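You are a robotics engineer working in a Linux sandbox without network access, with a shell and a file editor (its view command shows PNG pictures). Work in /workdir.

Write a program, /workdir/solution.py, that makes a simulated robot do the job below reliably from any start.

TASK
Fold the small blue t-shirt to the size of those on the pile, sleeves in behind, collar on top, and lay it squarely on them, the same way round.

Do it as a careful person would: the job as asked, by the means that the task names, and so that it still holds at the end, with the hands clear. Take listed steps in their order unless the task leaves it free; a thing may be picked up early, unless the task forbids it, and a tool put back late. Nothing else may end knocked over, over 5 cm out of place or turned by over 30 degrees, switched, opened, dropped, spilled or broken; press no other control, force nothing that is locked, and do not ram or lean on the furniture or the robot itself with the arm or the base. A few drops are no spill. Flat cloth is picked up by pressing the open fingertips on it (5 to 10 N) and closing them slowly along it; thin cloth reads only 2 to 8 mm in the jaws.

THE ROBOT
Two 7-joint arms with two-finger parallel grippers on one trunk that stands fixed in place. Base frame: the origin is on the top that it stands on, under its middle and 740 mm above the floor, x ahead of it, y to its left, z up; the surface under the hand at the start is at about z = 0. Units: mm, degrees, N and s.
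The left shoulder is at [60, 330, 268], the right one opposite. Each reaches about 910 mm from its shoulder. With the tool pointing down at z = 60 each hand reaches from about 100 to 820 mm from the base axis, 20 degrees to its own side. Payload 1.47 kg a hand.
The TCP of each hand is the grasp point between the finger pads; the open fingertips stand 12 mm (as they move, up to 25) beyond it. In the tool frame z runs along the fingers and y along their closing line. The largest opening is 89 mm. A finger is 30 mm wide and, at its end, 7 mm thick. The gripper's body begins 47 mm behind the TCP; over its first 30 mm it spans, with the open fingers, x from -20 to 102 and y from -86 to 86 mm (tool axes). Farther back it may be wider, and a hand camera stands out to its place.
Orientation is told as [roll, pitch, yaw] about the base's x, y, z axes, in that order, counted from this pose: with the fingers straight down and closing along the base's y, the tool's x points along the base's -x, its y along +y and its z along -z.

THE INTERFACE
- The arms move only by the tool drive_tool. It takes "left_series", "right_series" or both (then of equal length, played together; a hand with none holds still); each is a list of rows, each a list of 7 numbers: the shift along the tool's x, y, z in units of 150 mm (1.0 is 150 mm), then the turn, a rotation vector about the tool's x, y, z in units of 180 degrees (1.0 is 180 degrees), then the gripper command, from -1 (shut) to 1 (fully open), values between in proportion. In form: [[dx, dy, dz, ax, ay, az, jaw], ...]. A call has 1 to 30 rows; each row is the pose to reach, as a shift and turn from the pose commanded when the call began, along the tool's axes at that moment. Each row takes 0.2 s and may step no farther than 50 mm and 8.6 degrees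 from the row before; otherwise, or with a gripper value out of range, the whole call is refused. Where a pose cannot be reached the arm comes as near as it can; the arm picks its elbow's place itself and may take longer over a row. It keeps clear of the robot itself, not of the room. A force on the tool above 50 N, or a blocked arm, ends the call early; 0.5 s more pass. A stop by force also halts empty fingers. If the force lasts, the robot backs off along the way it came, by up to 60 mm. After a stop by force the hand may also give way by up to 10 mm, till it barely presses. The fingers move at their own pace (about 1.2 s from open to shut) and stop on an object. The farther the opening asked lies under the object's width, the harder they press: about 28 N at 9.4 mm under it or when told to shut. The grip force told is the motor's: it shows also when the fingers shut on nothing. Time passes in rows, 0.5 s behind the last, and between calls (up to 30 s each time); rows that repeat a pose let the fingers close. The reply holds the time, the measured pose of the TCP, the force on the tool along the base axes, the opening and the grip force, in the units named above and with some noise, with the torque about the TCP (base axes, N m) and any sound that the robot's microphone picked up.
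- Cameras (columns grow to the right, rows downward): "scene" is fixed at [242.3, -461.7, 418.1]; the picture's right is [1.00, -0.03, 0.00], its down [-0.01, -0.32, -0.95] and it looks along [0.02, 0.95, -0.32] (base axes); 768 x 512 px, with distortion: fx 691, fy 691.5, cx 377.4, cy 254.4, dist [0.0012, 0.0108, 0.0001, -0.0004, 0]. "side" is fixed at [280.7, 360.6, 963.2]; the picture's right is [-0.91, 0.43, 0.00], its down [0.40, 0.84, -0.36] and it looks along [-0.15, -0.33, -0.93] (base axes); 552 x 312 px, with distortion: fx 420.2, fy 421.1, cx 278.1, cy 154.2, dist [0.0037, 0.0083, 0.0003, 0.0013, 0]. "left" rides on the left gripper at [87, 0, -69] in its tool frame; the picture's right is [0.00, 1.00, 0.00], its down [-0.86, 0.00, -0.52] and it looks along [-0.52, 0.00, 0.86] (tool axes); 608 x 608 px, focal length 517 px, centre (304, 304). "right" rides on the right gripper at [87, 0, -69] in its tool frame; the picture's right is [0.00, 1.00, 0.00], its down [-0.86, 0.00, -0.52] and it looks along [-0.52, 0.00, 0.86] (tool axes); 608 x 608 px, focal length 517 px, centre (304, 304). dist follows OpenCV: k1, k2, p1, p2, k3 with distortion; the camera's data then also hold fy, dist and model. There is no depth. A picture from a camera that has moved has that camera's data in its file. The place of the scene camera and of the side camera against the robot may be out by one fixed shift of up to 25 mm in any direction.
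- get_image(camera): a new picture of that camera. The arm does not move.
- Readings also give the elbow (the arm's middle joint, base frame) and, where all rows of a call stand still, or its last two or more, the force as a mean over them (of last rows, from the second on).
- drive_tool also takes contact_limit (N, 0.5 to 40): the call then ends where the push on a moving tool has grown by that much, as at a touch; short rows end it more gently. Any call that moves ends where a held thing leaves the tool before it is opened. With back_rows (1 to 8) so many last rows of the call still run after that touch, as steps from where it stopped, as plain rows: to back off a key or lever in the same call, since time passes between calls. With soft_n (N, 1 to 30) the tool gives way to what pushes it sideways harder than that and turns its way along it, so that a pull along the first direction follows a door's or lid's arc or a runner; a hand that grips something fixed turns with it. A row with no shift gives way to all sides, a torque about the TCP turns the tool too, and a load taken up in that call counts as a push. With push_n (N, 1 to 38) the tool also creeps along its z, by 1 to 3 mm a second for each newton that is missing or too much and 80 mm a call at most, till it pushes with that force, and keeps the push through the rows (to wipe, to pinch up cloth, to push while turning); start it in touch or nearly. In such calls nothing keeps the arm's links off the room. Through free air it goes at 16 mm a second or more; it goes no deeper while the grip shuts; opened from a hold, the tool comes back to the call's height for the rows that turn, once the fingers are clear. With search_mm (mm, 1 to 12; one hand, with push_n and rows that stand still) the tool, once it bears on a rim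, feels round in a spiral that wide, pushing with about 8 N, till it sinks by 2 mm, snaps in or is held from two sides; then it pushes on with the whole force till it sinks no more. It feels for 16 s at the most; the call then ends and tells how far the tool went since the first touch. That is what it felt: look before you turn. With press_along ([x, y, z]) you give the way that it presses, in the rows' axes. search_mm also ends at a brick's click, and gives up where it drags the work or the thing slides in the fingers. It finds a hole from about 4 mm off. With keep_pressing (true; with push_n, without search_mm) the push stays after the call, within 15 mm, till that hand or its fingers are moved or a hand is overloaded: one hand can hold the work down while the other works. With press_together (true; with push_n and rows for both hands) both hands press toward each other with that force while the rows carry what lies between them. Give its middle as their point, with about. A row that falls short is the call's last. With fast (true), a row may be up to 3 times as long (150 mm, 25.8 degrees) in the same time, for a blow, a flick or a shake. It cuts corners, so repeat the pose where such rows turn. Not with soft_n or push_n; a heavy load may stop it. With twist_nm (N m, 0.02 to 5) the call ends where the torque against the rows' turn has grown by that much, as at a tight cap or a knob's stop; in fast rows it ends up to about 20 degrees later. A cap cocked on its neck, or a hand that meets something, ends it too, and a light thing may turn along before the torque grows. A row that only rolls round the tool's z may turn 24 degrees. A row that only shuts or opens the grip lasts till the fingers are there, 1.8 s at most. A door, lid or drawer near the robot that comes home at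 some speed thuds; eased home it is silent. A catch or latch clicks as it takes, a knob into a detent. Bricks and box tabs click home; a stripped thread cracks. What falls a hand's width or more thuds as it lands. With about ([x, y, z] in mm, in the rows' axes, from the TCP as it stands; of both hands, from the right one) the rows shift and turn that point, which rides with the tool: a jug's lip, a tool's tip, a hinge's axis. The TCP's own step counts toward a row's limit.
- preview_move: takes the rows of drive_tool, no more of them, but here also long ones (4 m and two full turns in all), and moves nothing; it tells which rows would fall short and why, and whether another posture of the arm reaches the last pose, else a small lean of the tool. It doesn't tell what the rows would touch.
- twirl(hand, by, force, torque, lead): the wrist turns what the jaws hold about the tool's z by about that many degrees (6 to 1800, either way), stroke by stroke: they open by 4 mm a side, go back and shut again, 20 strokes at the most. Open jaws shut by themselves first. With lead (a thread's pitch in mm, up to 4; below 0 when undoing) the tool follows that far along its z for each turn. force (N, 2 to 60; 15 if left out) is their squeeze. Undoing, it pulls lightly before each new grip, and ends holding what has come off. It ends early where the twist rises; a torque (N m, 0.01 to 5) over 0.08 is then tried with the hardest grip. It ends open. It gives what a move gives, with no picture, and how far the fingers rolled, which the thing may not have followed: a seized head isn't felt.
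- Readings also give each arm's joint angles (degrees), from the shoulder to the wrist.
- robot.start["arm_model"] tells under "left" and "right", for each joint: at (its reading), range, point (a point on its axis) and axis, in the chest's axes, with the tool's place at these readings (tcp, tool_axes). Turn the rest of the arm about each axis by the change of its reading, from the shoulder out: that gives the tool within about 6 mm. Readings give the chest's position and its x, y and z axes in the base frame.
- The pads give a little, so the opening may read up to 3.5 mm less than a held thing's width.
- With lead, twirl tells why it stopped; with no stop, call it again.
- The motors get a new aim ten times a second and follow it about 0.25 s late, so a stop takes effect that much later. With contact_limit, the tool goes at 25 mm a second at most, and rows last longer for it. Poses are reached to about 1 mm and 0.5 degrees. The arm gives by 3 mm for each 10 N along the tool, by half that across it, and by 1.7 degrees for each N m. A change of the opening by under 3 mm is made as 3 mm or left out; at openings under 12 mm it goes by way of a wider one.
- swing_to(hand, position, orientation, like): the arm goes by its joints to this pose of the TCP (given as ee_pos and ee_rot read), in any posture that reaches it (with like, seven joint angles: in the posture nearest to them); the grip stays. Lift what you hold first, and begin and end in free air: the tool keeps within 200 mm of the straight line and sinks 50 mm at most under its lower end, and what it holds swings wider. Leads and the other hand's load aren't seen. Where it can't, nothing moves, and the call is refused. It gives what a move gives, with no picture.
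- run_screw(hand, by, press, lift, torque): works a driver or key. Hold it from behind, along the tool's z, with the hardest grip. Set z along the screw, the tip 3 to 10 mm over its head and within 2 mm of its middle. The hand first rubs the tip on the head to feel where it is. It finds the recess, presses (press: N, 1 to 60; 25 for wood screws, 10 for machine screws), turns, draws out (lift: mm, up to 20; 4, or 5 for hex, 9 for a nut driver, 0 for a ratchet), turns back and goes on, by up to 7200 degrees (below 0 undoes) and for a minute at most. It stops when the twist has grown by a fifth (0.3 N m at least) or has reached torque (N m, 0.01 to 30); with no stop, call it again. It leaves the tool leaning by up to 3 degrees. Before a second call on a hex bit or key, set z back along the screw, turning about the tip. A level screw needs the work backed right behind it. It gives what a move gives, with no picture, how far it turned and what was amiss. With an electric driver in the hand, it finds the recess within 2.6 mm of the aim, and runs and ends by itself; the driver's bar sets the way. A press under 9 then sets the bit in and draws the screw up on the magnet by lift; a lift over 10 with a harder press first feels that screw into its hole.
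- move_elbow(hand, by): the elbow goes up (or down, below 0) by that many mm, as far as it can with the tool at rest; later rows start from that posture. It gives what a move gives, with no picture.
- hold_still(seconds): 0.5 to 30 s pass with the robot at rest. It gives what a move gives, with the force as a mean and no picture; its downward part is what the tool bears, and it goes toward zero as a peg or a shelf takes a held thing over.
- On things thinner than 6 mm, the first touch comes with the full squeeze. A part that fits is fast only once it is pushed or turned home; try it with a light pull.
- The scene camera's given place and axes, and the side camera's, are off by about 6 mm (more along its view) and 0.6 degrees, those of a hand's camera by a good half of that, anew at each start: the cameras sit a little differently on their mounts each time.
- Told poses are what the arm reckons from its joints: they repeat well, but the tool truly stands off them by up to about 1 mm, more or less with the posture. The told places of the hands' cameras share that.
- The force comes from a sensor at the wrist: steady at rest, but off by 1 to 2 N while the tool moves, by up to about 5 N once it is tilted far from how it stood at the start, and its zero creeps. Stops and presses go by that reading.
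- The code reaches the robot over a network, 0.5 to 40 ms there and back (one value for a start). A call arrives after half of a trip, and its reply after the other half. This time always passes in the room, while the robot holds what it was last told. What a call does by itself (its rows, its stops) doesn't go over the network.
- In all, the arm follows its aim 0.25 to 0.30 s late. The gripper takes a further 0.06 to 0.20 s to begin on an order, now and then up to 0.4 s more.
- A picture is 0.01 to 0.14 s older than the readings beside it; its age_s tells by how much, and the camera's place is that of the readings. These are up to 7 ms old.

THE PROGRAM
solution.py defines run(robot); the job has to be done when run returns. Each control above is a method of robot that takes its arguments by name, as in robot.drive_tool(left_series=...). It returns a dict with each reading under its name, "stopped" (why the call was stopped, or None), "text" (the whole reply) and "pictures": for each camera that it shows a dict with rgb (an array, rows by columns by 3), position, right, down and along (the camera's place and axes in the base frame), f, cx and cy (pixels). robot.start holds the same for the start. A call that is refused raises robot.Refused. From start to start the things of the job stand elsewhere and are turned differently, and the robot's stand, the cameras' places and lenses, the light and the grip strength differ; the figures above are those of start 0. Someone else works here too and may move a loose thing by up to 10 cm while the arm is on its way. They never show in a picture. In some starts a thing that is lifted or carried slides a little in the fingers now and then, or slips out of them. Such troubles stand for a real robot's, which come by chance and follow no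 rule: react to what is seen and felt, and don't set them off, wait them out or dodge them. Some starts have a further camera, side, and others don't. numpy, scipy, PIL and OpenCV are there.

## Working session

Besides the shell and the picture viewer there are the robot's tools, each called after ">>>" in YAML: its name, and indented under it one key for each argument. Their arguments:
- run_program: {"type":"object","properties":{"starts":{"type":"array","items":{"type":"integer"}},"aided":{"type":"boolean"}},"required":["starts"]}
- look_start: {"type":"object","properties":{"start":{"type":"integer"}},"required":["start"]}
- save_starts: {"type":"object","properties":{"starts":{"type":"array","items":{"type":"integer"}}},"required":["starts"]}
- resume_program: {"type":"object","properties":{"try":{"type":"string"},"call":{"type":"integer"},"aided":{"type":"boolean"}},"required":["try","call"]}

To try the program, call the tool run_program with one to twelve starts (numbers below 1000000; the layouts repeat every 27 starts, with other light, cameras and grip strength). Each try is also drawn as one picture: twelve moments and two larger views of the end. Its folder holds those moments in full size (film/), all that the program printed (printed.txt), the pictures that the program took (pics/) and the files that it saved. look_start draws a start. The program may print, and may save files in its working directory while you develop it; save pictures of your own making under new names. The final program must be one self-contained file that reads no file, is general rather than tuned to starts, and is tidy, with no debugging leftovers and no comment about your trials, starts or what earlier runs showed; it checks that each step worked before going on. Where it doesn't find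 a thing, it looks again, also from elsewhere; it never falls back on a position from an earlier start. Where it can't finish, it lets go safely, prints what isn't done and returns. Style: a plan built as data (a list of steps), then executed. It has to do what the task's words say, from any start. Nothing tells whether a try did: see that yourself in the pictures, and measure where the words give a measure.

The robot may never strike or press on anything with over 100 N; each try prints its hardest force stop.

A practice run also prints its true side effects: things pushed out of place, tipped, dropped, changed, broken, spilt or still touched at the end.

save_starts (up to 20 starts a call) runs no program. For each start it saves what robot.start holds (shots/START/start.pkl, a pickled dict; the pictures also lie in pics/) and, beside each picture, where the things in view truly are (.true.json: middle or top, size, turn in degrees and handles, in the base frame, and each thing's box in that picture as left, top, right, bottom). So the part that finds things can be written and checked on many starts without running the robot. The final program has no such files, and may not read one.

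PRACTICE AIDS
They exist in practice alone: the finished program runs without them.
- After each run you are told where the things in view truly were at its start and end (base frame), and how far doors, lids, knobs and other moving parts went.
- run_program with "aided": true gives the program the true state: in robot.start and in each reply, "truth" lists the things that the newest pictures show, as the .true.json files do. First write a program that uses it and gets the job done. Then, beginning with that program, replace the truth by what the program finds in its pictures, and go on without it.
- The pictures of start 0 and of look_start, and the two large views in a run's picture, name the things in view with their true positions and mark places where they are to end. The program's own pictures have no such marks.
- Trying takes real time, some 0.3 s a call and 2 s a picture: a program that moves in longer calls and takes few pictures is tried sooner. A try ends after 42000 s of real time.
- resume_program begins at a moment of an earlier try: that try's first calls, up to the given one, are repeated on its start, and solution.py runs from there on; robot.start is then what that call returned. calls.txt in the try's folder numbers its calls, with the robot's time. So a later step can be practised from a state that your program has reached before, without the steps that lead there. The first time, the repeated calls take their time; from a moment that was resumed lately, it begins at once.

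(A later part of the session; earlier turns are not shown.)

```bash
cd /workdir && cat fake.py sub.py dev.py var.py; cat folds.py
```

```text
"""Kinematic stand-in for the robot: checks rows and reach offline; pictures come from a callback."""
import pickle, json, glob, numpy as np, cv2
from scipy.spatial.transform import Rotation as Rot
R0=np.diag([-1.,1,-1])
class Fake:
    class Refused(Exception): pass
    def __init__(s, start, pics=None):
        s.start=pickle.load(open(f'/workdir/shots/{start}/start.pkl','rb'))
        s.start['truth']=json.load(open(f'/workdir/shots/{start}/pics/000_scene.true.json'))['things']
        s.st={k:v for k,v in s.start.items() if k not in('pictures','arm_model')}; s.st['text']=''; s.pics=pics
        s.p={h:np.array(s.st[h+'_ee_pos']) for h in('left','right')}; s.R={h:Rot.from_euler('xyz',s.st[h+'_ee_rot'],degrees=True).as_matrix()@R0 for h in s.p}
        s.trace=[]
    def drive_tool(s,left_series=None,right_series=None,**k):
        f=3 if k.get('fast') else 1
        if left_series and right_series: assert len(left_series)==len(right_series)
        n=len(left_series or right_series); assert 1<=n<=30
        if k.get('contact_limit'): left_series=left_series[:3]; right_series=right_series[:3]; n=len(left_series)
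        s.st['stopped']='touch' if k.get('contact_limit') else None
        tr=[{h:(s.p[h],s.R[h]) for h in s.p} for _ in range(n)]
        for h,rows in(('left',left_series),('right',right_series)):
            if not rows: continue
            a=np.array(rows); prev=np.zeros(7)
            for i,r in enumerate(a):
                assert np.linalg.norm(r[:3]-prev[:3])*150<=50*f, 'step'
                assert np.degrees((Rot.from_rotvec(prev[3:6]*np.pi).inv()*Rot.from_rotvec(r[3:6]*np.pi)).magnitude())<=8.6*f,'turn'
                assert -1<=r[6]<=1; prev=r
                tr[i][h]=(s.p[h]+s.R[h]@r[:3]*150,s.R[h]@Rot.from_rotvec(r[3:6]*np.pi).as_matrix())
            s.p[h],s.R[h]=tr[-1][h]
            if k.get('push_n') and s.p[h][2]<60: s.p[h]=np.r_[s.p[h][:2],26.]
            s.st[h+'_ee_pos']=s.p[h].round(1).tolist(); s.st[h+'_ee_rot']=Rot.from_matrix(s.R[h]@R0).as_euler('xyz',degrees=True).tolist()
            s.st[h+'_opening']=max(3.,(a[-1,6]+1)*44.5); m=1 if h=='left' else -1; s.sp=getattr(s,'sp',{}); b=np.degrees(np.arctan2(s.p[h][1]-330*m,s.p[h][0]-60)); q=s.sp.get(h,None)
            if q is None: q=np.degrees(np.arctan2(s.start[h+'_ee_pos'][1]-330*m,s.start[h+'_ee_pos'][0]-60))+m*s.start[h+'_joint angles'][6]
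            for t in tr: y=np.degrees(np.arctan2(t[h][1][1,1],t[h][1][0,1]))+90; q+=(y-q+180)%360-180
            s.sp[h]=q; s.st[h+'_joint angles']=[0]*6+[m*(q-b)]
        s.trace+=tr; s.st['time_s']+=0.5+0.2*n
        return dict(s.st)
    def preview_move(s,**k): return {'text':'ok'}
    def swing_to(s,**k): return dict(s.st)
    def hold_still(s,seconds): return dict(s.st)
    def camera(s,h):
        R=s.R[h]; return dict(position=s.p[h]+R@[87,0,-69],right=R[:,1],down=R@[-.8564,0,-.5164],along=R@[-.5164,0,.8564],f=516.9,cx=304.,cy=304.)
    def get_image(s,camera):
        if camera in s.p: P=s.camera(camera); P['rgb']=s.pics(s,P,camera)
        else: P=s.start['pictures'][camera]
        return dict(s.st,pictures={camera:P})
def sub(f,a,b,n=1):
    s=open(f).read(); assert s.count(a)>=1,(f,a); assert n==0 or s.count(a)==n,(f,a,s.count(a)); open(f,'w').write(s.replace(a,b))
def cut(f,a,b,new):
    s=open(f).read(); i=s.index(a); j=s.index(b,i); open(f,'w').write(s[:i]+new+s[j:])


import pickle, time, sys, traceback, builtins
np.set_printoptions(precision=1, suppress=True, linewidth=220)
_LOG = open('log.txt', 'w')
def print(*a, **k):
    _LOG.write(' '.join(map(str, a)) + '\n'); _LOG.flush()
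class Spy:
    def __init__(s, robot):
        s.r = robot; s.start = robot.start; s.Refused = robot.Refused; s.t0 = time.time(); s.n = 0; s.last = robot.start; s.truth = robot.start.get('truth')
    def caller(s):
        f = sys._getframe(2)
        while f.f_code.co_name in ('go', 'picture', 'move', 'call', '<listcomp>', '<dictcomp>', 'carry', 'follow', 'travel', 'look', 'look_at_whole'): f = f.f_back
        return f.f_code.co_name
    def shirt(s):
        for t in s.truth or []:
            if t['name'].startswith('small'): return t
    def __getattr__(s, name):
        def call(**k):
            tag = s.caller(); rep = getattr(s.r, name)(**k)
            if name == 'preview_move': return rep
            s.n += 1; s.truth = rep.get('truth') or s.truth
            if name == 'get_image':
                P = rep['pictures'][k['camera']]
                P2 = dict(P, truth=rep.get('truth'), state={a: b for a, b in s.last.items() if a[:4] in ('left', 'righ')})
                pickle.dump(P2, open(f'v_{s.n:03d}_{tag}_{k["camera"]}.pkl', 'wb'))
                print(f'#{s.n} pic {tag} {k["camera"]}'); return rep
            L = s.last = rep; r = lambda v: '[' + ' '.join(f'{x:.0f}' for x in v) + ']'
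            rows = len(k.get('left_series') or k.get('right_series') or [])
            print(f"#{s.n} [{time.time()-s.t0:.0f}s t={L['time_s']:.1f}] {tag} n={rows}", *[f"{h[0]}:{r(L[h+'_ee_pos'][:2])[:-1]} {L[h+'_ee_pos'][2]}] {r(L[h+'_ee_rot'])} F{L[h+'_ft_force']} o{L[h+'_opening']} g{L[h+'_gripper_force']}" for h in HANDS if h + '_series' in k or name != 'drive_tool'])
            if L['stopped']: print('    STOP', L['stopped'][:150])
            for line in L['text'].split('\n'):
                if 'out of reach' in line or 'sound' in line or 'heard' in line: print('    NOTE', line[:220])
            t = s.shirt()
            if t and rep.get('truth'): print('      T', *[r(p) for p in t['own_corners'] + [t['neck']]], t['lies_open'], t['top_z'], 'q', r(L['left_joint angles']), r(L['right_joint angles']))
            return rep
        return call
_run = run
LAYOUT = {(292, 147): 0, (250, -51): 1, (351, -131): 2, (343, 5): 3, (369, -155): 4, (401, 285): 5, (298, 57): 6, (333, 174): 7, (296, 68): 8, (403, 135): 9, (346, -134): 10, (419, 197): 11, (313, -3): 12, (337, 72): 13, (309, 172): 14, (162, 74): 15, (298, 129): 16, (383, -79): 17, (321, 2): 18, (357, 3): 19, (444, 148): 20, (300, -40): 21, (327, 69): 22, (338, 233): 23, (325, 50): 24, (323, -122): 25, (345, 76): 26}
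VAR = {}
def run(robot):
    try:
        T = robot.start.get('truth'); k = T and LAYOUT.get(tuple(int(x) for x in T[0]['centre'][:2]))
        VAR.update(globals().get('VARIANTS', {}).get(k, {})); print('LAYOUT', k, VAR)
        _run(Spy(robot))
    except BaseException:
        print('CRASH', traceback.format_exc()); builtins.print(traceback.format_exc()[-300:])

def _report(self):
    p = Profile(self.patch, self.frame); v = np.array([50, 100, 150, 200, 260, 320, 380, 420]); u = np.arange(-80, 81, 20)
    print('FRAME', self.frame.origin, round(self.frame.angle, 1), 'L', p.side(1, v), 'R', p.side(-1, v), 'top', p.top(u), 'bottom', p.bottom(u))
Job.report = _report
VARIANTS = {}


# The shirt lying flat, as (u, v) points from the middle of its collar round one side to the hem.

HALF_WIDTH, LENGTH = 155.0, 440.0
HALF_SHAPE = np.array([[0, 12], [22, 9], [41, 0], [58, 16], [145, 57], [245, 110], [194, 199],
                       [HALF_WIDTH, 186], [HALF_WIDTH, LENGTH]])
SHAPE = np.vstack([HALF_SHAPE, HALF_SHAPE[:0:-1] * [-1, 1]])
FOOTPRINT = np.vstack([resample(SHAPE * [0.94, 1], 40), [(u, v) for u in (-70, 70) for v in (100, 220, 340)]])
CUFF = np.array([228.0, 140.0])
BITE = 28.0
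INSET = BITE - JAWS / 2
LOOP = 13.0
TAPER = 12.0
SHOULDER = np.array([152.0, 60.0])
PRINT_DOWN = 143.0
HEM_GRIP = 2 * HALF_WIDTH - 42
SPACING, HEM_SPACING, HEM_SLANT = 116.0, 104.0, 8.0
FOLD_BITE, FOLD_JAWS = 32.0, 50.0
# How far the shirt may be drawn forward before its hem is folded up, and how much room that has to gain.
PULLS = {0: 0.0, 30: 8.0, 55: 8.5, 80: 9.0}


class Lay:
    """Lays the hanging shirt out: both hands go down and back, so that it trails out flat on a site."""

    def __init__(self, site, by_hem=True):
        self.frame = site if by_hem else site.turned_about((0, LENGTH / 2), 180)
        self.hang = LENGTH - BITE - (0 if by_hem else 50)
        self.left = 1 if abs(wrap(self.frame.angle)) < 90 else -1

    def paths(self, width):
        course = ((-35, self.hang + 55), (-22, self.hang + 8), (0.5 * self.hang, 0.46 * self.hang), (self.hang - 12, 9))
        return {h: self.frame.path([(self.left * SIDE[h] * width / 2, v, z) for v, z in course], 90) for h in HANDS}

    def lift(self, left, right):
        """Lifts two grips, whose spins point into the cloth, to hang over the frame, each turned to face the other."""
        line, width = heading(left - right), norm((left - right)[:2])
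        swing = wrap(self.frame.angle + 90 * self.left - 90) - wrap(line - 90)
        middle, above = (left + right)[:2] / 2, self.frame.to_table((0, 170))
        paths, course = {}, ((0, 0), (0.15, 120), (0.6, 290), (1, self.hang + 50))
        for hand, grip in zip(HANDS, (left, right)):
            facing = wrap(line + 90 + 90 * SIDE[hand] - grip[3])
            paths[hand] = [pose(middle + t * (above - middle) + SIDE[hand] * width / 2 * toward(line + t * swing), z,
                                grip[3] + t * (swing + facing)) for t, z in course]
        return paths

    def ways(self, room, left, right):
        """Fits the lift and the lay together."""
        lift, lay = self.lift(left, right), self.paths(HEM_GRIP)
        return room.ways([{h: lift[h] + [changed(p, spin=lift[h][-1][3]) for p in lay[h]] for h in HANDS}])

    def held(self, edge):
        """Whether an edge lies where the hands let go."""
        return self.frame.from_table(np.mean(edge, axis=0))[1] > self.hang - 90


def cuff_path(frame, side, cuff):
    """Draws a sleeve out flat by its cuff, which lies at (u, v) with u counted outward."""
    bite = np.clip(cuff[0] - HALF_WIDTH - 2, 15, BITE)
    v = np.clip(CUFF[1] - 14, cuff[1] - 22, cuff[1] + 3)
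    start = cuff[0] - bite + JAWS / 2
    end = max(CUFF[0] + 2 - bite - 0.6 * max(v - 135, 0), start - 2)
    course = [(start, cuff[1], 0), (start - 8, cuff[1], 13), (end, v, 13)]
    return frame.path(np.array(course) * [side, 1, 1], 0, brush=14)


def sleeve_path(frame, side, crease, cuff):
    """Turns a sleeve over onto the back, about the line at crease."""
    reach, v, end = cuff[0] - BITE - crease, cuff[1], max(cuff[1], min(cuff[1] + 25, CUFF[1] - 10))
    course = [(cuff[0] - INSET, v, 0), (crease + reach - 3, v, 0.3 * reach), (crease + 0.38 * reach, (v + end) / 2, 0.86 * reach),
              (crease - 0.25 * reach, end, 0.76 * reach), (crease - reach + LOOP, end, 16)]
    return frame.path(np.array(course) * [side, 1, 1], 0)


def corner_path(frame, side, crease, corner, slack=0.0):
    """Turns a corner of the hem over onto the back, giving way toward the collar by slack."""
    v, end = corner[1] - 20, 2 * (crease - TAPER) - (corner[0] - BITE) + LOOP
    taut = v + np.clip(LENGTH - corner[1], 0, 20) - slack
    course = [(corner[0] - INSET, v, 0), (corner[0] - BITE, v, 18), (0.6 * corner[0] + 0.4 * end - 5, taut, 42),
              (0.3 * corner[0] + 0.7 * end - 5, taut, 38), (end, taut, 14)]
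    return frame.path(np.array(course) * [side, 1, 1], 0)


def side_paths(frame, side, crease, cuff, corner, slack=0.0):
    """The paths for a side's sleeve and for its corner; the later ones take hold farther in, where there may be more room."""
    return ([sleeve_path(frame, side, crease, cuff - (inset, 0)) for inset in (0, 28)],
            [corner_path(frame, side, crease, corner - inset, slack) for inset in ((0, 0), (0, 25), (24, 0))])


def hem_paths(frame, grips, length, shift=0.0):
    """Carries the hem, taken at two (u, v), over to the shoulders and by shift to the left, folding the shirt to that length.

    The hands stand close together, so they do not cross, and they lean apart."""
    paths, end = [], 2 * length - LENGTH + BITE + LOOP
    for (u, hem), inward in zip(grips, (-1, 1)):
        arm = (hem - BITE - end) / 2
        crease = end + arm
        course = [(u, hem - INSET, 0), (u, crease + 0.8 * arm, 0.35 * arm), (u + shift / 2, crease + 0.2 * arm, 0.75 * arm),
                  (u + shift, crease - 0.4 * arm, 0.65 * arm), (u + shift, end, 24)]
        paths.append([changed(p, lean=inward * HEM_SLANT * frame.axes[0]) for p in frame.path(course, 90)])
    return dict(zip(HANDS, sorted(paths, key=lambda path: -path[0][1])))


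def hem_merit(room, frame):
    """The room for folding the hem up, if need be after the shirt has been drawn forward."""
    best = -np.inf
    for pull, price in PULLS.items():
        if best < 18 - price:
            paths = hem_paths(frame.shifted((0, -pull)), [(HEM_SPACING / 2, LENGTH), (-HEM_SPACING / 2, LENGTH)], 212)
            best = max(best, room.fit({hand: [path[0], path[2], path[5]] for hand, path in paths.items()})[0] - 5 - price)
    return best


def folding_merit(room, frame):
    """The room that the arms have for the three folds in this frame."""
    merits = [hem_merit(room, frame)]
    for side in (1, -1):
        paths = sleeve_path(frame, side, 92, CUFF)[::4], corner_path(frame, side, 92, (HALF_WIDTH, LENGTH))[::4]
        together = room.best_fit(*paths)[0]
        merits.append(together if together > 0 else max(together, min(min(room.best_fit(path)[0] for path in paths) - 15, 0)))
    return merits


def side_merit(room, frame, side):
    """The room for turning that side over if need be by one hand, first the corner and then the sleeve."""
    parts = side_paths(frame, side, 92, CUFF, np.array([HALF_WIDTH, LENGTH]))
    return min(max(room.best_fit(path)[0] - 4 * rank for rank, path in enumerate(paths)) for paths in parts)


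def site_merit(room, frame):
    paths = {hand: path[::2] for hand, path in Lay(frame).paths(HEM_GRIP).items()}
    return [min(room.fit(paths, pinch=False)[0] + 8, AMPLE), *folding_merit(room, frame)]


class Packet:
    """The folded shirt on the table, in a frame that runs down its middle."""

    def __init__(self, patch, frame):
        self.frame, self.profile = frame, Profile(patch, frame)
        self.width = sum(self.profile.chest())
        self.length = np.median(self.profile.bottom(np.arange(-60, 61, 10)))
        self.fullness = patch.sum() * CELL ** 2 / (self.width * self.length)
        self.overhang = overhang(patch, self.frame, self.width, self.length)
        self.bite = FOLD_BITE

    def grip(self, u):
        """The v at which a hand stands to pinch the fold."""
        return self.profile.bottom(u) - self.bite + FOLD_JAWS / 2

    def lift(self, frame, u):
        """The path that takes the packet, lying in this frame, by its fold at u and lifts it until it hangs."""
        hang = self.length - self.bite
        return frame.path([(u, self.grip(u), 0), (u, 0.8 * hang, 0.7 * hang), (u, 0.7 * hang, hang + 125)], 90, brush=0)

    def turns(self, room, angle):
        """Ways for one hand to draw the packet round by the middle of its fold, until its collar points about that way.

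        Each is the fingertip's path and the frame in which it ends; the best comes first."""
        turns, grip = [], self.grip(0)
        corners = [(u * self.width / 2, v * self.length) for u in (-1, 1) for v in (0, 0.5, 1)]
        full = (angle - self.frame.angle) % 360
        pulls = [(0, 0), *product((70, 140, 210), (0, 2, 4, 6))]
        for turn, (pull, when) in product((full, full - 25, full - 335, full - 360), pulls):
            frames = [self.frame, self.frame.shifted((0, 5))]
            for k in range(8):
                frames += [frames[-1].shifted((0, pull))] * bool(pull and k == when)
                frames.append(frames[-1].turned_about((0, grip - 140), turn / 8))
            path = [pose(f.to_table((0, grip)), 12 * (i > 0), f.angle + 90) for i, f in enumerate(frames)]
            path += frames[-1].path([(0, grip, 12), (0, grip + 30, 10)], 90)[1:]
            frames.append(frames[-1].shifted((0, 30)))
            lying = min(sample(room.free, f.to_table(corners)).min() for f in frames[2:])
            if lying > -40:
                taking = room.fit({h: self.lift(frames[-1].shifted((0, 20)), -SIDE[h] * SPACING / 2)[:2] for h in HANDS})[0]
                parts = [room.best_fit(path)[0], min(lying + 5, AMPLE), taking]
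                merit = min(parts) + 0.3 * np.mean(parts) - 0.01 * (pull + abs(turn)) - 0.1 * abs(wrap(frames[-1].angle - angle))
                turns.append((merit, path, frames[-1]))
        return [entry[1:] for entry in sorted(turns, key=lambda entry: -entry[0])]

    def transfer(self, pile, hand, slant, short):
        """The path that hangs the packet by its fold and trails it over the pile, ending short of its place.

        All the way the fingers point by slant toward the other hand."""
        u = SIDE[hand] * max(self.width - 54, SPACING) / 2
        length = (self.length + 2 * pile.length) / 3
        z, hang = pile.height + 14, length - self.bite
        start, end = -35 + min(short, 30), (pile.length + length) / 2 + 2 - self.bite - short
        take = self.lift(self.frame, -u)
        course = [(start, z + hang + 53), (start + 12, z + hang - 14 - min(short, 50)),
                  (0.48 * end, z + 0.62 * (hang - short)), (end, z + 20)]
        give = pile.frame.path([(u, v, height) for v, height in course], 90)
        path = take + [changed(p, spin=take[0][3] + wrap(pile.frame.angle - self.frame.angle - 180)) for p in give]
        return [changed(p, lean=SIDE[hand] * slant * toward(p[3])) for p in path]


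def overhang(patch, frame, width, length):
    """How far the patch stands out over a rectangle that has its collar at the frame."""
    return (np.abs(frame.from_table(outline(patch)) - (0, length / 2)) - (width / 2, length / 2)).max()


def edge_grips(patch, first, second):
    """Grips just inside of an edge's two corners, their spins pointing along it."""
    along, depth = unit(second - first), depth_in(patch)
    inward = turned(along, 90)
    grips = []
    for corner, way in ((first, along), (second, -along)):
        for offset in range(21, 50, 4):
            line = corner + offset * way + np.arange(-25, 40)[:, None] * inward
            edge = line[np.argmax(sample(depth, line) > 0)]
            if sample(depth, edge + BITE * inward) > 12:
                break
        grips.append(pose(edge + INSET * inward, 0, heading(way)))
    return grips


def straight_edges(ring):
    """Edges of the outline that could be the hem, likeliest first: (doubt, first end, second end)."""
    index = cKDTree(ring).query([tip[0] for tip in tips(ring, widest=145)])[1]
    edges = []
    for first, last in permutations(index, 2):
        run = np.roll(ring, -first, 0)[:(last - first) % len(ring) + 1]
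        length, along = norm(run[-1] - run[0]), unit(run[-1] - run[0])
        if not 250 < length < 350 or len(run) * 3 > 1.15 * length:
            continue
        s, off = ((run[6:-6] - run[0]) @ np.array([along, turned(along, 90)]).T).T
        curve = np.polyval(np.polyfit(s, off, 2), s)
        legs = ring[first - 22] - run[0], ring[(last + 22) % len(ring)] - run[-1]
        slants = [wrap(heading(leg) - heading(along) - 90) for leg in legs]
        doubt = abs(length - 2 * HALF_WIDTH + 8) / 16 + (off - curve).std() / 1.2 + np.ptp(curve) / 15 + np.abs(slants).sum() / 50
        edges.append((doubt, run[0], run[-1]))
    return sorted((edge for edge in edges if edge[0] < 5.5), key=lambda edge: edge[0])


def end_corners(ring, way):
    """The two corners at that end of the outline, counter-clockwise."""
    def merit(pair):
        (a, _, a_angle), (b, _, b_angle) = pair
        return (a + b) @ way / 2 - 0.5 * abs((b - a) @ turned(way, 90) - 2 * HALF_WIDTH + 15) - 0.15 * (a_angle + b_angle)
    first, second = max(permutations(tips(ring, widest=150), 2), key=merit)
    return first[0], second[0]


def nearest_corners(ring, frame, corner):
    """The outline's places next to a flat shirt's corner and its mirror image, counter-clockwise, and how far off they lie."""
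    corners = frame.to_table([corner, corner * [-1, 1]])
    gaps, index = cKDTree(ring).query(corners if corner[1] > LENGTH / 2 else corners[::-1])
    return tuple(ring[index]), gaps.sum()


class Profile:
    """The edges of a patch of cloth in a shirt's frame."""

    ACROSS, DOWN = np.arange(-300, 301, 2.0), np.arange(-80, 541, 2.0)

    def __init__(self, patch, frame):
        self.frame = frame
        uv = np.dstack(np.meshgrid(self.ACROSS, self.DOWN))
        self.inside = sample(patch.astype(np.float32), frame.to_table(uv)) > 0.5

    def side(self, side, v):
        """How far out that side lies at these v."""
        return np.interp(v, self.DOWN, np.where(self.inside, side * self.ACROSS, -300).max(1) + 1)

    def chest(self):
        """How far out the folded sides lie on the left and on the right."""
        return [np.median(self.side(side, np.arange(60, 190, 10))) for side in (1, -1)]

    def middle(self):
        left, right = self.chest()
        return (left - right) / 2

    def cuff(self, side):
        """Where to take that side's cuff, a little below its upper corner, with u counted outward."""
        v = np.arange(50, 216, 2.0)
        out = self.side(side, v)
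        if out.max() < HALF_WIDTH + 22:
            return np.array([self.side(side, 130), 130])
        upper = v[np.argmax(np.where(out > HALF_WIDTH + 20, out - 0.6 * v, -np.inf))]
        return np.array([self.side(side, upper + 26), upper + 26])

    def top(self, u):
        return np.interp(u, self.ACROSS, np.where(self.inside, self.DOWN[:, None], 540).min(0) - 1)

    def bottom(self, u):
        return np.interp(u, self.ACROSS, np.where(self.inside, self.DOWN[:, None], -80).max(0) + 1)


def shoulder_line(u):
    return np.interp(np.abs(u), *HALF_SHAPE[:5].T)


def settled(patch, frame, sides, span=(230, 400)):
    """The frame that fits the collar and the straight sides; sides tells their u, or None where they are folded in."""
    depth = depth_in(patch)
    u, v = np.linspace(-80, 80, 21), np.linspace(*span, 12)
    collar = np.c_[u, shoulder_line(u)]
    free = [side for side, at in sides.items() if at is None]
    profile = Profile(patch, frame)

    def misfit(q):
        at = {**sides, **dict(zip(free, q[3:]))}
        points = np.vstack([collar] + [np.c_[side * (at[side] - (side in free) * TAPER * v / LENGTH), v] for side in at])
        moved = Frame(frame.origin + q[:2], frame.angle + q[2] / 4)
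        return sample(depth, moved.to_table(points))
    start = np.r_[0, 0, 0, [np.median(profile.side(side, v)) for side in free]]
    q = least_squares(misfit, start, loss="soft_l1", f_scale=3.0,
                      jac=lambda q: np.stack([misfit(q + e) - misfit(q - e) for e in np.eye(len(q))], 1) / 2).x
    return Frame(frame.origin + q[:2], frame.angle + q[2] / 4)


def squared(patch, frame):
    """The frame of a folded shirt: square to its fold and its sides, and beginning where the collar's tips would be."""
    ring = outline(patch)
    ring = ring[frame.from_table(ring)[:, 1] > 55]

    def misfit(q):
        u, v = frame.turned_about((0, 110), q[0] / 2).from_table(ring).T
        return np.max([u - q[1], -u - q[2], v - q[3]], axis=0)
    u, v = frame.from_table(ring).T
    q = least_squares(misfit, [0, u.max() - 4, -u.min() - 4, v.max() - 4], loss="soft_l1", f_scale=2.0).x
    frame = frame.turned_about((0, 110), q[0] / 2).shifted(((q[1] - q[2]) / 2, 0))
    return frame.shifted((0, Profile(patch, frame).top(np.arange(-60, 61, 5)).mean() - 8))


def best_match(patch, expected, print_at):
    """The frame in which most of the patch's outline follows that of a flat shirt, and the share that does.

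    A print in its place counts too. Where two fit about equally well, the one whose collar points the expected way is taken."""
    home = Frame((600, 0), 0)
    depth = depth_in(filled(home.to_table(SHAPE)))
    sleeves = filled(home.to_table([(-270, 50), (270, 50), (230, 225), (-230, 225)]))
    reward = np.exp(-(depth / 10) ** 2) - np.clip(-depth / 30 - 0.4, 0, 1) * np.where(sleeves, 0.3, 1.5)
    ring, middle = outline(patch, 10.0), GRID[patch].mean(0)
    middles = np.array(list(product(range(-84, 85, 12), range(140, 321, 12))))
    matches = []
    for angle in range(-180, 180, 4):
        scores = sample(reward, home.to_table(Frame(middle, angle).from_table(ring) + middles[:, None])).mean(1)
        if print_at is not None:
            scores += 0.09 * np.exp(-(norm(Frame(middle, angle).from_table(print_at) + middles - (0, PRINT_DOWN)) / 45) ** 2)
        matches.append((scores.max(), Frame(middle, angle).shifted(-middles[scores.argmax()])))
    share, frame = max(matches, key=lambda m: m[0] + 0.07 * (expected is not None and abs(wrap(m[1].angle - expected)) < 25))
    return frame, share


def lying_open(patch, frame):
    """The frame, refined, and how far the patch is from a shirt spread out in it (1 is just fit to fold)."""
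    frame = settled(patch, frame, {1: HALF_WIDTH, -1: HALF_WIDTH})
    profile = Profile(patch, frame)
    u, v = np.linspace(-80, 80, 21), np.linspace(240, 390, 16)
    sides = np.abs([profile.side(side, v) - HALF_WIDTH for side in (1, -1)])
    collar = np.abs(profile.top(u) - shoulder_line(u))
    hem = np.abs(profile.bottom(1.4 * u) - LENGTH)
    return frame, max(sides.mean() / 9, sides.max() / 25, collar.mean() / 9, hem.max() / 25)
```

```bash
cd /workdir && ls runs | tail -20; for d in runs/025_* runs/026_* runs/027_*; do echo == $d; tail -30 $d/printed.txt | cut -c1-260; done; ls -t tmp | head -20
```

```text
024_start172
024_start173
024_start174
024_start175
024_start176
024_start178
024_start191
024_start193
025_start191
025_start193
026_start10
026_start17
026_start19
026_start2
026_start25
026_start4
027_start10
027_start17
027_start2
027_start4
== runs/025_start191
parked 5.7 None
    left [309.7, 330.0, 479.8] [0.0, 0.0, 179.8] F [0.2, -0.1, 0.2] J [-0.3, -34.6, 0.1, 105.1, 0.1, 109.5, -0.4] E [-62.9, 329.1, 538.9] 88.7
    right [309.9, -330.1, 480.0] [-0.2, 0.1, -179.8] F [0.0, -0.2, 0.2] J [-10.9, -34.9, 5.5, 105.0, 3.6, 109.6, -5.4] E [-61.9, -301.1, 537.9] 88.7
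0 6.8 None
    left [372.3, 111.6, 576.1] [-0.3, 30.9, 180.0] F [-0.9, -0.7, -0.5] J [-1.6, -30.2, 28.3, 92.1, 0.1, 87.1, 26.9] E [-47.0, 302.0, 544.1] 88.7
    right [309.8, -330.2, 480.0] [-0.2, 0.1, -179.8] F [0.0, -0.1, 0.4] J [-10.9, -34.9, 5.5, 105.0, 3.5, 109.6, -5.4] E [-61.9, -301.1, 537.9] 88.7
1 8.7 None
    left [207.2, 99.0, 134.7] [0.2, 1.4, -75.2] F [-0.3, 0.1, 0.2] J [-6.2, -62.7, 61.0, 157.1, 52.1, 75.7, 119.5] E [-182.0, 256.9, 425.0] 41.7
    right [234.0, -10.1, 135.2] [0.1, -6.6, 107.2] F [-0.3, 0.2, 0.3] J [-20.6, -57.6, 71.8, 144.9, 63.7, 73.9, 85.0] E [-146.2, -199.1, 439.0] 41.7
2 10.2 None
    left [206.4, 98.8, 41.9] [0.1, 1.5, -75.4] F [-0.1, 0.2, 0.2] J [-5.0, -32.6, 74.2, 163.5, 51.8, 40.8, 126.3] E [-81.1, 267.0, 521.9] 41.7
    right [234.1, -9.2, 42.6] [0.1, -6.7, 107.4] F [0.0, 0.0, 0.2] J [-28.4, -56.5, 90.9, 147.4, 78.5, 63.1, 78.5] E [-129.9, -166.9, 429.0] 41.7
3 12.7 None
    left [209.2, 94.8, 30.4] [0.4, 0.8, -75.3] F [-0.5, -0.3, 0.0] J [-9.0, -28.9, 79.1, 163.3, 52.8, 35.8, 125.9] E [-63.1, 257.9, 529.1] 0.0
    right [233.3, -8.0, 27.5] [0.1, -6.7, 107.3] F [-0.1, -0.1, 0.1] J [-30.1, -56.7, 94.4, 147.1, 81.1, 61.7, 77.6] E [-126.9, -160.8, 425.9] 0.0
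4 13.9 None
    left [257.5, 120.5, 90.1] [7.2, -0.5, -72.9] F [-0.3, 0.1, -0.1] J [-3.6, -43.3, 63.2, 163.8, 46.0, 45.9, 125.0] E [-119.9, 272.1, 498.2] 0.0
    right [291.5, 9.6, 94.0] [-0.1, -8.1, 107.3] F [0.0, 0.1, 0.2] J [-38.7, -54.3, 85.8, 138.1, 70.5, 68.2, 77.2] E [-90.9, -142.0, 442.1] 0.0
== runs/025_start193
3 11.1 stopped in row 5 (right hand): the arm was blocked (forearm on the robot's body); the commanded pose is now the measured one
    left [207.6, 97.6, 31.9] [0.5, 1.1, -75.5] F [0.0, -0.1, 0.0] J [-7.7, -29.7, 77.9, 163.7, 52.6, 36.7, 126.0] E [-68.0, 261.1, 527.9] 0.0
    right [233.0, -8.6, 31.8] [0.1, -6.8, 107.0] F [0.1, -0.3, 0.3] J [-29.4, -58.6, 93.0, 147.3, 81.4, 63.8, 77.8] E [-133.1, -161.0, 418.9] 0.0
time_s: 11.1
left_ee_pos: [207.6, 97.6, 31.9]
left_ee_rot: [0.5, 1.1, -75.5]
left_ft_force: [0.0, -0.1, 0.0]
left_mean force: [0.12, -0.2, -0.15]
left_torque: [0.02, 0.01, -0.01]
left_opening: 0.0
left_gripper_force: 16.6
left_joint angles: [-7.7, -29.7, 77.9, 163.7, 52.6, 36.7, 126.0]
left_elbow: [-68.0, 261.1, 527.9]
right_ee_pos: [233.0, -8.6, 31.8]
right_ee_rot: [0.1, -6.8, 107.0]
right_ft_force: [0.1, -0.3, 0.3]
right_mean force: [0.23, 0.11, 0.02]
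right_torque: [0.06, 0.02, 0.0]
right_opening: 0.0
right_gripper_force: 12.6
right_joint angles: [-29.4, -58.6, 93.0, 147.3, 81.4, 63.8, 77.8]
right_elbow: [-133.1, -161.0, 418.9]
left joints allow a turn about the tool's z of: [340.0, 0.0]
right joints allow a turn about the tool's z of: [0.0, -280.0]
the right forearm leant on something, up to 56 N
chest position: [-0.1, -0.0, 267.9]
chest axes: [[1.0, 0.0, 0.0], [0.0, 1.0, 0.0], [0.0, 0.0, 1.0]]
hardest press of base, trunk or arm so far: 56 N
stops so far: 1
stopped in row 5 (right hand): the arm was blocked (forearm on the robot's body); the commanded pose is now the measured one
== runs/026_start10
V 2
a 1.8  [169.8, -90.9, 41.5] [0 4 83] F 0.2 [2 -36 75 164 52 45 127]
 d 1.2  [170.3, -91.0, 25.6] [-0 4 83] F 0.3 [1 -25 76 165 45 35 132]
 P 1.6  [170.6, -91.1, 25.2] [0 4 83] F 7.9 [1 -25 76 165 45 34 132]
a 2.4  [163.1, 110.9, 43.6] [1 9 -82] F 0.2 [3 -41 76 164 50 52 129]
 d 1.3  [163.1, 110.4, 28.4] [1 9 -82] F 0.3 [2 -31 77 165 44 42 134]
 P 1.3  [163.1, 110.7, 28.1] [1 9 -82] F 0.3 [2 -31 77 165 44 42 134]
a 1.6  [210.1, 116.2, 41.0] [0 4 -88] F 0.3 [-2 -30 70 165 44 39 118]
 d 1.7  [210.9, 117.0, 25.4] [0 4 -88] F 0.4 [-6 -24 74 166 42 32 120]
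 P 1.8  [210.6, 117.0, 25.4] [0 4 -88] F 13.8 [-6 -24 74 166 42 32 120]
a 2.4  [205.3, 98.9, 42.0] [0 1 -76] F 0.1 [-2 -30 72 164 49 39 128]
 d 1.3  [205.5, 98.9, 25.5] [0 2 -76] F 0.2 [-4 -20 73 165 42 30 133]
 P 1.4  [205.4, 98.9, 25.6] [0 2 -76] F 0.2 [-4 -20 73 165 42 30 133]
== runs/026_start17
V 3
 e 1.5  [169.7, -90.1, 135.7] [0 4 83] F 0.0 [42 -35 25 161 16 56 150]
a 2.0  [170.4, -90.5, 42.3] [0 4 83] F 0.0 [37 -16 33 167 15 31 153]
 P 2.4  [169.4, -91.5, 27.6] [0 4 83] F 0.3 [36 -12 34 167 13 27 155]
 e 1.7  [165.1, 110.6, 135.3] [1 9 -82] F 0.2 [56 -33 12 161 3 60 161]
a 1.9  [165.0, 111.8, 42.4] [1 9 -82] F 0.0 [53 -15 15 167 1 36 164]
 P 2.2  [165.3, 113.8, 28.4] [1 9 -82] F 0.1 [52 -12 16 168 0 32 165]
 e 1.4  [208.1, 116.7, 134.4] [-0 4 -88] F 0.0 [34 -36 24 162 14 56 137]
a 1.1  [208.0, 116.0, 41.9] [-0 4 -88] F -0.1 [30 -17 31 168 13 31 140]
 P 2.4  [208.0, 117.0, 26.5] [-0 4 -88] F 0.0 [28 -12 32 168 11 26 142]
 e 1.4  [205.6, 98.2, 135.8] [0 1 -75] F -0.2 [32 -35 27 161 18 54 148]
a 1.2  [205.9, 97.6, 42.6] [-0 1 -75] F 0.0 [28 -15 35 167 18 28 150]
 P 2.3  [205.0, 97.8, 27.7] [-0 1 -75] F 0.1 [26 -11 36 167 16 24 152]
== runs/026_start19
V 5
a 1.5  [169.7, -91.2, 42.0] [0 4 83] F 0.1 [3 -35 74 164 50 44 128]
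 d 2.0 stopped in row 3 (right hand): the force on the tool changed by as muc [170.9, -91.7, 23.8] [0 4 83] F 2.2 [2 -23 75 165 43 33 133]
 P 1.9 stopped in row 3 (right hand): the held thing left the tool; the comma [170.3, -90.3, 25.7] [0 4 83] F 0.2 [3 -24 74 165 44 33 133]
a 1.4  [164.1, 110.8, 43.7] [1 9 -82] F -0.1 [4 -37 73 164 46 49 132]
 d 1.9 stopped in row 3 (left hand): the force on the tool changed by as much [164.2, 110.6, 26.2] [1 9 -82] F 2.3 [3 -28 75 165 41 40 136]
 P 2.2  [164.6, 110.9, 26.3] [1 9 -82] F 9.7 [3 -28 75 165 41 40 136]
a 1.5  [207.3, 115.9, 43.2] [-0 4 -88] F -0.1 [-1 -30 68 165 44 40 118]
 d 1.9 stopped in row 3 (left hand): the force on the tool changed by as much [207.5, 116.0, 24.9] [-0 4 -88] F 1.2 [-2 -21 69 166 38 31 123]
 P 2.0  [207.2, 115.8, 25.2] [-0 4 -88] F 5.9 [-2 -21 69 166 38 31 123]
a 2.3  [204.4, 98.9, 42.0] [-0 1 -76] F 0.0 [-2 -30 71 164 49 39 128]
 d 1.9 stopped in row 3 (left hand): the force on the tool changed by as much [205.1, 98.8, 24.3] [-0 1 -76] F 1.9 [-5 -20 74 165 43 30 133]
 P 2.0  [205.7, 98.3, 24.6] [-0 1 -76] F 4.5 [-5 -20 74 165 43 29 132]
== runs/026_start2
V 0
a 2.5  [169.6, -91.2, 41.8] [-0 4 83] F 0.2 [5 -32 72 164 48 42 130]
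 P 2.4  [169.4, -92.4, 29.9] [-0 4 83] F 0.3 [2 -29 76 164 48 38 130]
a 1.7  [165.0, 111.1, 43.1] [1 9 -82] F 0.0 [4 -36 73 164 45 48 132]
 P 2.2  [164.9, 113.1, 29.5] [1 9 -82] F 0.0 [2 -32 77 165 45 44 133]
a 1.5  [208.2, 115.6, 42.0] [0 4 -88] F -0.2 [-1 -30 69 165 44 40 118]
 P 2.4  [208.1, 116.4, 28.0] [-0 4 -88] F -0.1 [-5 -26 74 166 44 35 118]
a 1.5  [205.5, 100.8, 41.2] [0 2 -76] F -0.1 [-4 -32 73 164 51 40 127]
 P 2.4  [205.5, 100.0, 27.4] [0 2 -76] F 0.0 [-6 -25 76 164 48 33 129]
== runs/026_start25
V 4
a 1.8  [170.0, -90.6, 42.0] [0 4 83] F -0.1 [2 -36 75 163 51 45 127]
 d 1.3  [170.8, -90.3, 23.6] [0 4 83] F 5.5 [3 -21 73 165 39 32 136]
 P 1.7 stopped in row 1 (right hand): the force on the tool passed its limit  [169.9, -90.2, 25.5] [0 4 83] F 0.2 [4 -22 72 165 40 32 135]
a 2.6  [165.9, 111.1, 42.5] [1 9 -82] F -0.1 [2 -41 76 164 50 52 129]
 d 1.3  [166.4, 110.7, 25.9] [1 9 -82] F 8.4 [3 -26 74 165 39 39 137]
 P 1.1 stopped in row 1 (left hand): the force on the tool passed its limit a [165.2, 109.6, 26.8] [0 9 -82] F 2.1 [3 -26 74 165 39 39 137]
a 1.4  [207.1, 114.5, 42.8] [-0 4 -88] F 0.2 [-1 -30 69 165 44 40 118]
 d 1.0  [207.4, 115.1, 25.1] [-0 4 -88] F 4.8 [-5 -24 74 166 42 33 120]
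 P 1.8  [207.9, 114.5, 25.4] [-0 4 -88] F 5.4 [-5 -24 74 166 42 33 120]
a 2.3  [205.7, 99.4, 41.8] [-0 1 -76] F 0.0 [-2 -30 71 164 48 39 128]
 d 1.2  [206.2, 99.7, 24.2] [-0 1 -76] F 6.8 [-4 -20 73 165 42 29 133]
 P 1.6  [206.5, 98.8, 24.5] [-0 1 -76] F 8.6 [-4 -20 72 165 42 29 133]
== runs/026_start4
V 1
a 2.6  [169.9, -90.7, 42.2] [0 4 83] F 0.0 [4 -33 73 164 48 43 129]
 d 1.2  [170.1, -91.3, 25.8] [0 4 83] F 0.2 [2 -24 74 165 43 34 133]
 P 1.8 stopped in row 3 (right hand): the held thing left the tool; the comma [171.1, -90.9, 25.7] [-0 4 83] F -0.1 [2 -24 74 165 43 34 133]
a 1.8  [165.7, 112.0, 42.9] [1 9 -82] F -0.3 [4 -37 74 164 45 49 132]
 d 1.2  [166.0, 112.6, 26.9] [1 9 -82] F -0.2 [2 -29 76 165 41 41 136]
 P 1.8  [166.1, 112.6, 26.4] [1 9 -82] F 3.6 [2 -28 76 165 41 40 136]
a 1.5  [208.6, 114.7, 41.4] [0 4 -88] F 0.3 [-1 -30 69 165 44 39 119]
 d 0.9  [208.9, 114.4, 25.6] [0 4 -88] F -0.3 [-6 -25 75 166 44 33 119]
 P 1.7 stopped in row 3 (left hand): the held thing left the tool; the comman [208.5, 114.0, 25.5] [-0 4 -88] F -0.3 [-6 -24 74 166 42 33 120]
a 2.4  [205.8, 101.9, 40.6] [0 2 -76] F -0.2 [-4 -32 73 164 51 40 126]
 d 1.3  [205.6, 101.9, 24.9] [0 2 -76] F 0.0 [-6 -22 75 165 45 31 131]
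 P 2.3  [205.5, 101.4, 24.5] [-0 2 -76] F 6.3 [-5 -21 74 165 44 30 132]
== runs/027_start10
V 0
a 2.8  d3 [184 25 42][-0 -6][-36 87 156 67 43 99] [170 -90 42][-0 4][-33 73 164 48 42 129]
 p 1.0  d2 [184 24 37][-0 -6][-36 89 156 68 42 99] [170 -90 36][-0 4][-31 75 164 49 41 129]
 p 1.0  d2 [184 24 32][-0 -6][-35 91 156 70 41 98] [170 -90 31][-0 4][-30 77 164 49 39 129]
 c 1.6  d2 [184 24 30][-0 -6][-35 91 156 70 40 98] [170 -90 29][-0 4][-29 77 164 49 38 129]
a 2.2  d4 [164 108 43][1 9][-34 72 164 42 47 135] [204 4 44][-0 -13][-40 91 151 78 49 77]
 p 1.0  d3 [164 109 38][1 9][-33 74 164 43 45 135] [203 5 38][-0 -13][-40 93 151 80 48 76]
 p 1.0  d2 [165 109 32][1 9][-31 76 164 43 43 135] [203 6 33][-0 -13][-40 94 151 81 48 76]
 c 1.6  d2 [164 110 29][1 9][-31 77 164 43 42 135] [203 6 30][-0 -13][-40 96 151 81 48 75]
a 1.5  d1 [207 116 42][-0 4][-30 69 165 44 40 118] [210 -13 41][0 -3][-48 92 150 70 54 103]
 p 1.0  d1 [208 115 37][0 4][-29 71 165 44 38 118] [210 -12 36][0 -3][-48 93 149 71 53 102]
 p 1.0  d1 [208 116 31][0 4][-27 72 166 44 36 118] [209 -11 31][0 -3][-48 95 149 72 52 102]
 c 1.6  d1 [208 116 29][0 4][-26 73 166 44 35 118] [209 -11 27][0 -3][-48 96 149 73 52 102]
a 1.5  d3 [206 99 42][-0 1][-30 71 164 48 38 129] [234 -12 43][0 -7][-15 96 152 44 28 99]
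 p 1.0  d2 [207 99 36][0 1][-28 73 164 49 36 129] [235 -11 38][0 -7][-15 100 152 45 27 98]
 p 1.0  d1 [207 99 30][0 1][-26 76 164 49 34 129] [235 -10 32][0 -7][-16 105 151 47 27 96]
 c 1.8  d1 [206 99 29][0 1][-26 76 164 49 34 129] [235 -10 26][0 -7][-16 109 151 50 26 95]
== runs/027_start17
V 1
a 1.2  d3 [186 24 41][-0 -6][-5 13 162 13 19 137] [170 -90 42][0 4][-28 68 164 42 39 134]
 p 0.9  d1 [186 23 36][-0 -6][-4 13 161 13 17 137] [169 -90 36][0 4][-26 70 165 42 37 134]
 p 1.0  d0 [185 22 29][0 -6][-2 13 161 13 16 137] [170 -91 31][0 4][-24 72 165 42 35 134]
 c 1.6  d0 [185 22 27][-0 -6][-1 13 161 13 15 137] [170 -91 30][0 4][-24 72 165 42 35 134]
a 1.9  d4 [166 107 43][1 9][-15 24 166 5 36 162] [203 2 44][0 -13][-1 37 157 35 17 105]
 p 1.0  d3 [166 108 36][1 9][-14 24 167 4 34 162] [203 4 38][0 -13][1 37 157 34 15 105]
 p 1.0  d2 [166 109 30][1 9][-12 25 167 4 32 163] [202 5 32][0 -13][2 37 157 33 14 106]
 c 1.4  d2 [166 110 29][1 9][-12 25 167 3 32 163] [202 5 32][0 -13][2 37 157 33 14 106]
a 1.2  d2 [208 114 42][-0 4][-16 31 167 12 31 141] [211 -12 42][0 -3][-1 52 155 6 23 147]
 p 1.0  d3 [208 113 36][0 4][-14 32 168 12 29 142] [212 -11 37][0 -3][1 51 155 2 21 150]
 p 0.9  d2 [208 114 29][0 4][-12 33 168 10 27 142] [212 -12 30][0 -3][3 51 156 -1 20 152]
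 c 1.4  d2 [208 114 28][0 4][-12 33 168 10 26 142] [212 -11 29][0 -3][3 50 155 -3 20 153]
a 1.2  d2 [204 100 41][-0 2][-14 31 167 15 28 152] [234 -11 43][0 -7][0 32 154 13 21 121]
 p 0.9  d1 [205 99 35][-0 2][-13 32 167 15 26 152] [234 -10 36][0 -7][2 32 154 11 20 123]
 p 1.0  d1 [205 99 28][-0 2][-11 32 167 13 24 153] [234 -9 30][0 -7][4 32 154 9 18 124]
 c 1.6  d1 [205 99 25][-0 2][-10 33 167 13 23 154] [234 -9 28][0 -7][4 31 154 9 18 124]
== runs/027_start2
V 0
a 1.9  d1 [186 23 43][0 -6][-50 88 155 76 55 95] [170 -90 42][0 4][-34 74 163 50 44 128]
 p 1.0  d1 [185 22 37][0 -6][-50 89 155 77 54 94] [170 -90 36][0 4][-33 76 164 51 42 128]
 p 0.9  d0 [185 22 32][0 -6][-49 91 154 78 53 94] [170 -91 30][0 4][-32 78 164 51 40 127]
 c 1.6  d1 [185 21 30][0 -6][-49 92 154 78 53 93] [170 -91 30][0 4][-32 78 164 51 40 127]
a 2.0  d6 [165 110 42][1 9][-44 78 163 52 54 127] [199 1 43][0 -13][-41 90 152 79 50 76]
 p 1.0  d4 [165 110 37][1 9][-43 80 163 53 52 127] [199 2 38][0 -13][-41 92 152 80 50 76]
 p 0.9  d6 [167 105 34][1 8][-42 81 163 54 51 126] [198 3 33][0 -13][-41 94 151 81 49 75]
 c 1.6  d8 [167 103 32][1 8][-41 82 162 54 50 126] [198 3 29][0 -13][-41 95 151 82 49 74]
a 1.5  d3 [206 114 42][-0 4][-30 69 165 44 40 118] [209 -13 41][0 -3][-48 92 149 70 54 103]
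 p 1.0  d3 [206 114 36][-0 4][-28 71 165 44 38 118] [210 -12 36][0 -3][-48 93 149 71 53 103]
 p 0.9  d2 [206 115 30][-0 4][-26 72 166 44 36 118] [209 -12 30][0 -3][-48 95 149 72 52 102]
 c 1.6  d2 [206 115 28][-0 4][-26 73 166 44 34 118] [210 -12 27][0 -3][-48 96 149 73 52 102]
a 2.3  d2 [205 98 42][-0 1][-30 71 164 48 39 129] [234 -11 43][0 -6][-15 96 152 44 28 99]
 p 1.0  d1 [206 99 36][-0 1][-28 73 164 48 37 129] [234 -10 37][0 -7][-15 101 152 46 28 98]
 p 0.9  d1 [206 98 30][-0 1][-26 75 164 48 34 129] [234 -10 32][0 -7][-16 105 151 48 27 96]
 c 1.6  d1 [205 98 29][-0 2][-26 76 164 48 34 129] [234 -9 28][-0 -6][-17 108 151 49 27 95]
== runs/027_start4
V 1
a 1.6  d2 [186 24 43][-0 -6][-7 43 161 22 20 130] [170 -90 42][0 4][-33 74 163 48 43 129]
 p 1.0  d2 [186 24 36][-0 -6][-5 43 161 20 18 132] [170 -90 36][0 4][-32 76 164 49 41 129]
 p 0.9  d1 [186 23 30][-0 -6][-3 44 161 17 17 134] [170 -91 30][0 4][-30 78 164 49 39 129]
 c 1.6  d0 [185 22 27][-0 -6][-2 44 161 16 16 135] [170 -91 28][0 4][-30 78 164 50 39 129]
a 1.2  d4 [165 108 43][1 9][-15 20 166 3 37 163] [203 2 43][0 -13][-1 37 157 34 17 105]
 p 0.9  d3 [164 109 37][1 9][-14 20 167 3 35 163] [201 3 38][0 -13][1 37 157 33 15 106]
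 p 1.0  d1 [164 111 30][1 9][-12 21 167 2 33 164] [201 5 32][0 -13][2 37 157 32 14 106]
 c 1.5  d1 [164 110 27][1 9][-12 21 168 2 32 164] [201 5 30][0 -13][3 37 157 32 13 106]
a 1.2  d3 [209 113 43][0 4][-14 4 168 -2 30 151] [210 -12 43][-0 -3][-2 52 156 6 23 147]
 p 0.9  d2 [208 114 36][0 4][-13 4 168 -2 28 151] [211 -12 37][-0 -3][1 52 156 2 22 150]
 p 1.0  d2 [208 114 29][0 4][-11 4 168 -3 26 151] [210 -11 31][-0 -3][3 51 156 -2 20 154]
 c 1.6  d2 [208 114 26][0 4][-10 4 168 -3 25 151] [210 -11 27][-0 -3][4 50 156 -5 20 155]
a 1.9  d2 [206 99 41][-0 1][-13 5 167 2 27 161] [232 -9 44][0 -7][0 32 155 15 21 120]
 p 1.0  d2 [206 98 35][-0 1][-11 5 168 2 25 161] [232 -9 38][-0 -7][2 32 155 12 20 122]
 p 0.9  d2 [206 99 28][-0 1][-10 5 168 2 23 161] [232 -8 31][-0 -7][3 32 155 10 18 124]
 c 1.4  d2 [206 99 28][-0 1][-10 5 168 2 23 161] [232 -8 30][-0 -7][4 32 155 10 18 124]
s.png
cre.py
chain.py
exp27.py
exp26.py
dr.pkl
dr2.py
dr.py
calls.pkl
rp.py
a.png
rej.py
seq.py
log13.txt
o2.txt
v_133_settle_scene.pkl
v_132_settle_right.pkl
v_125_stack_scene.pkl
v_118_find_pile_right.pkl
v_116_find_shirt_left.pkl
```

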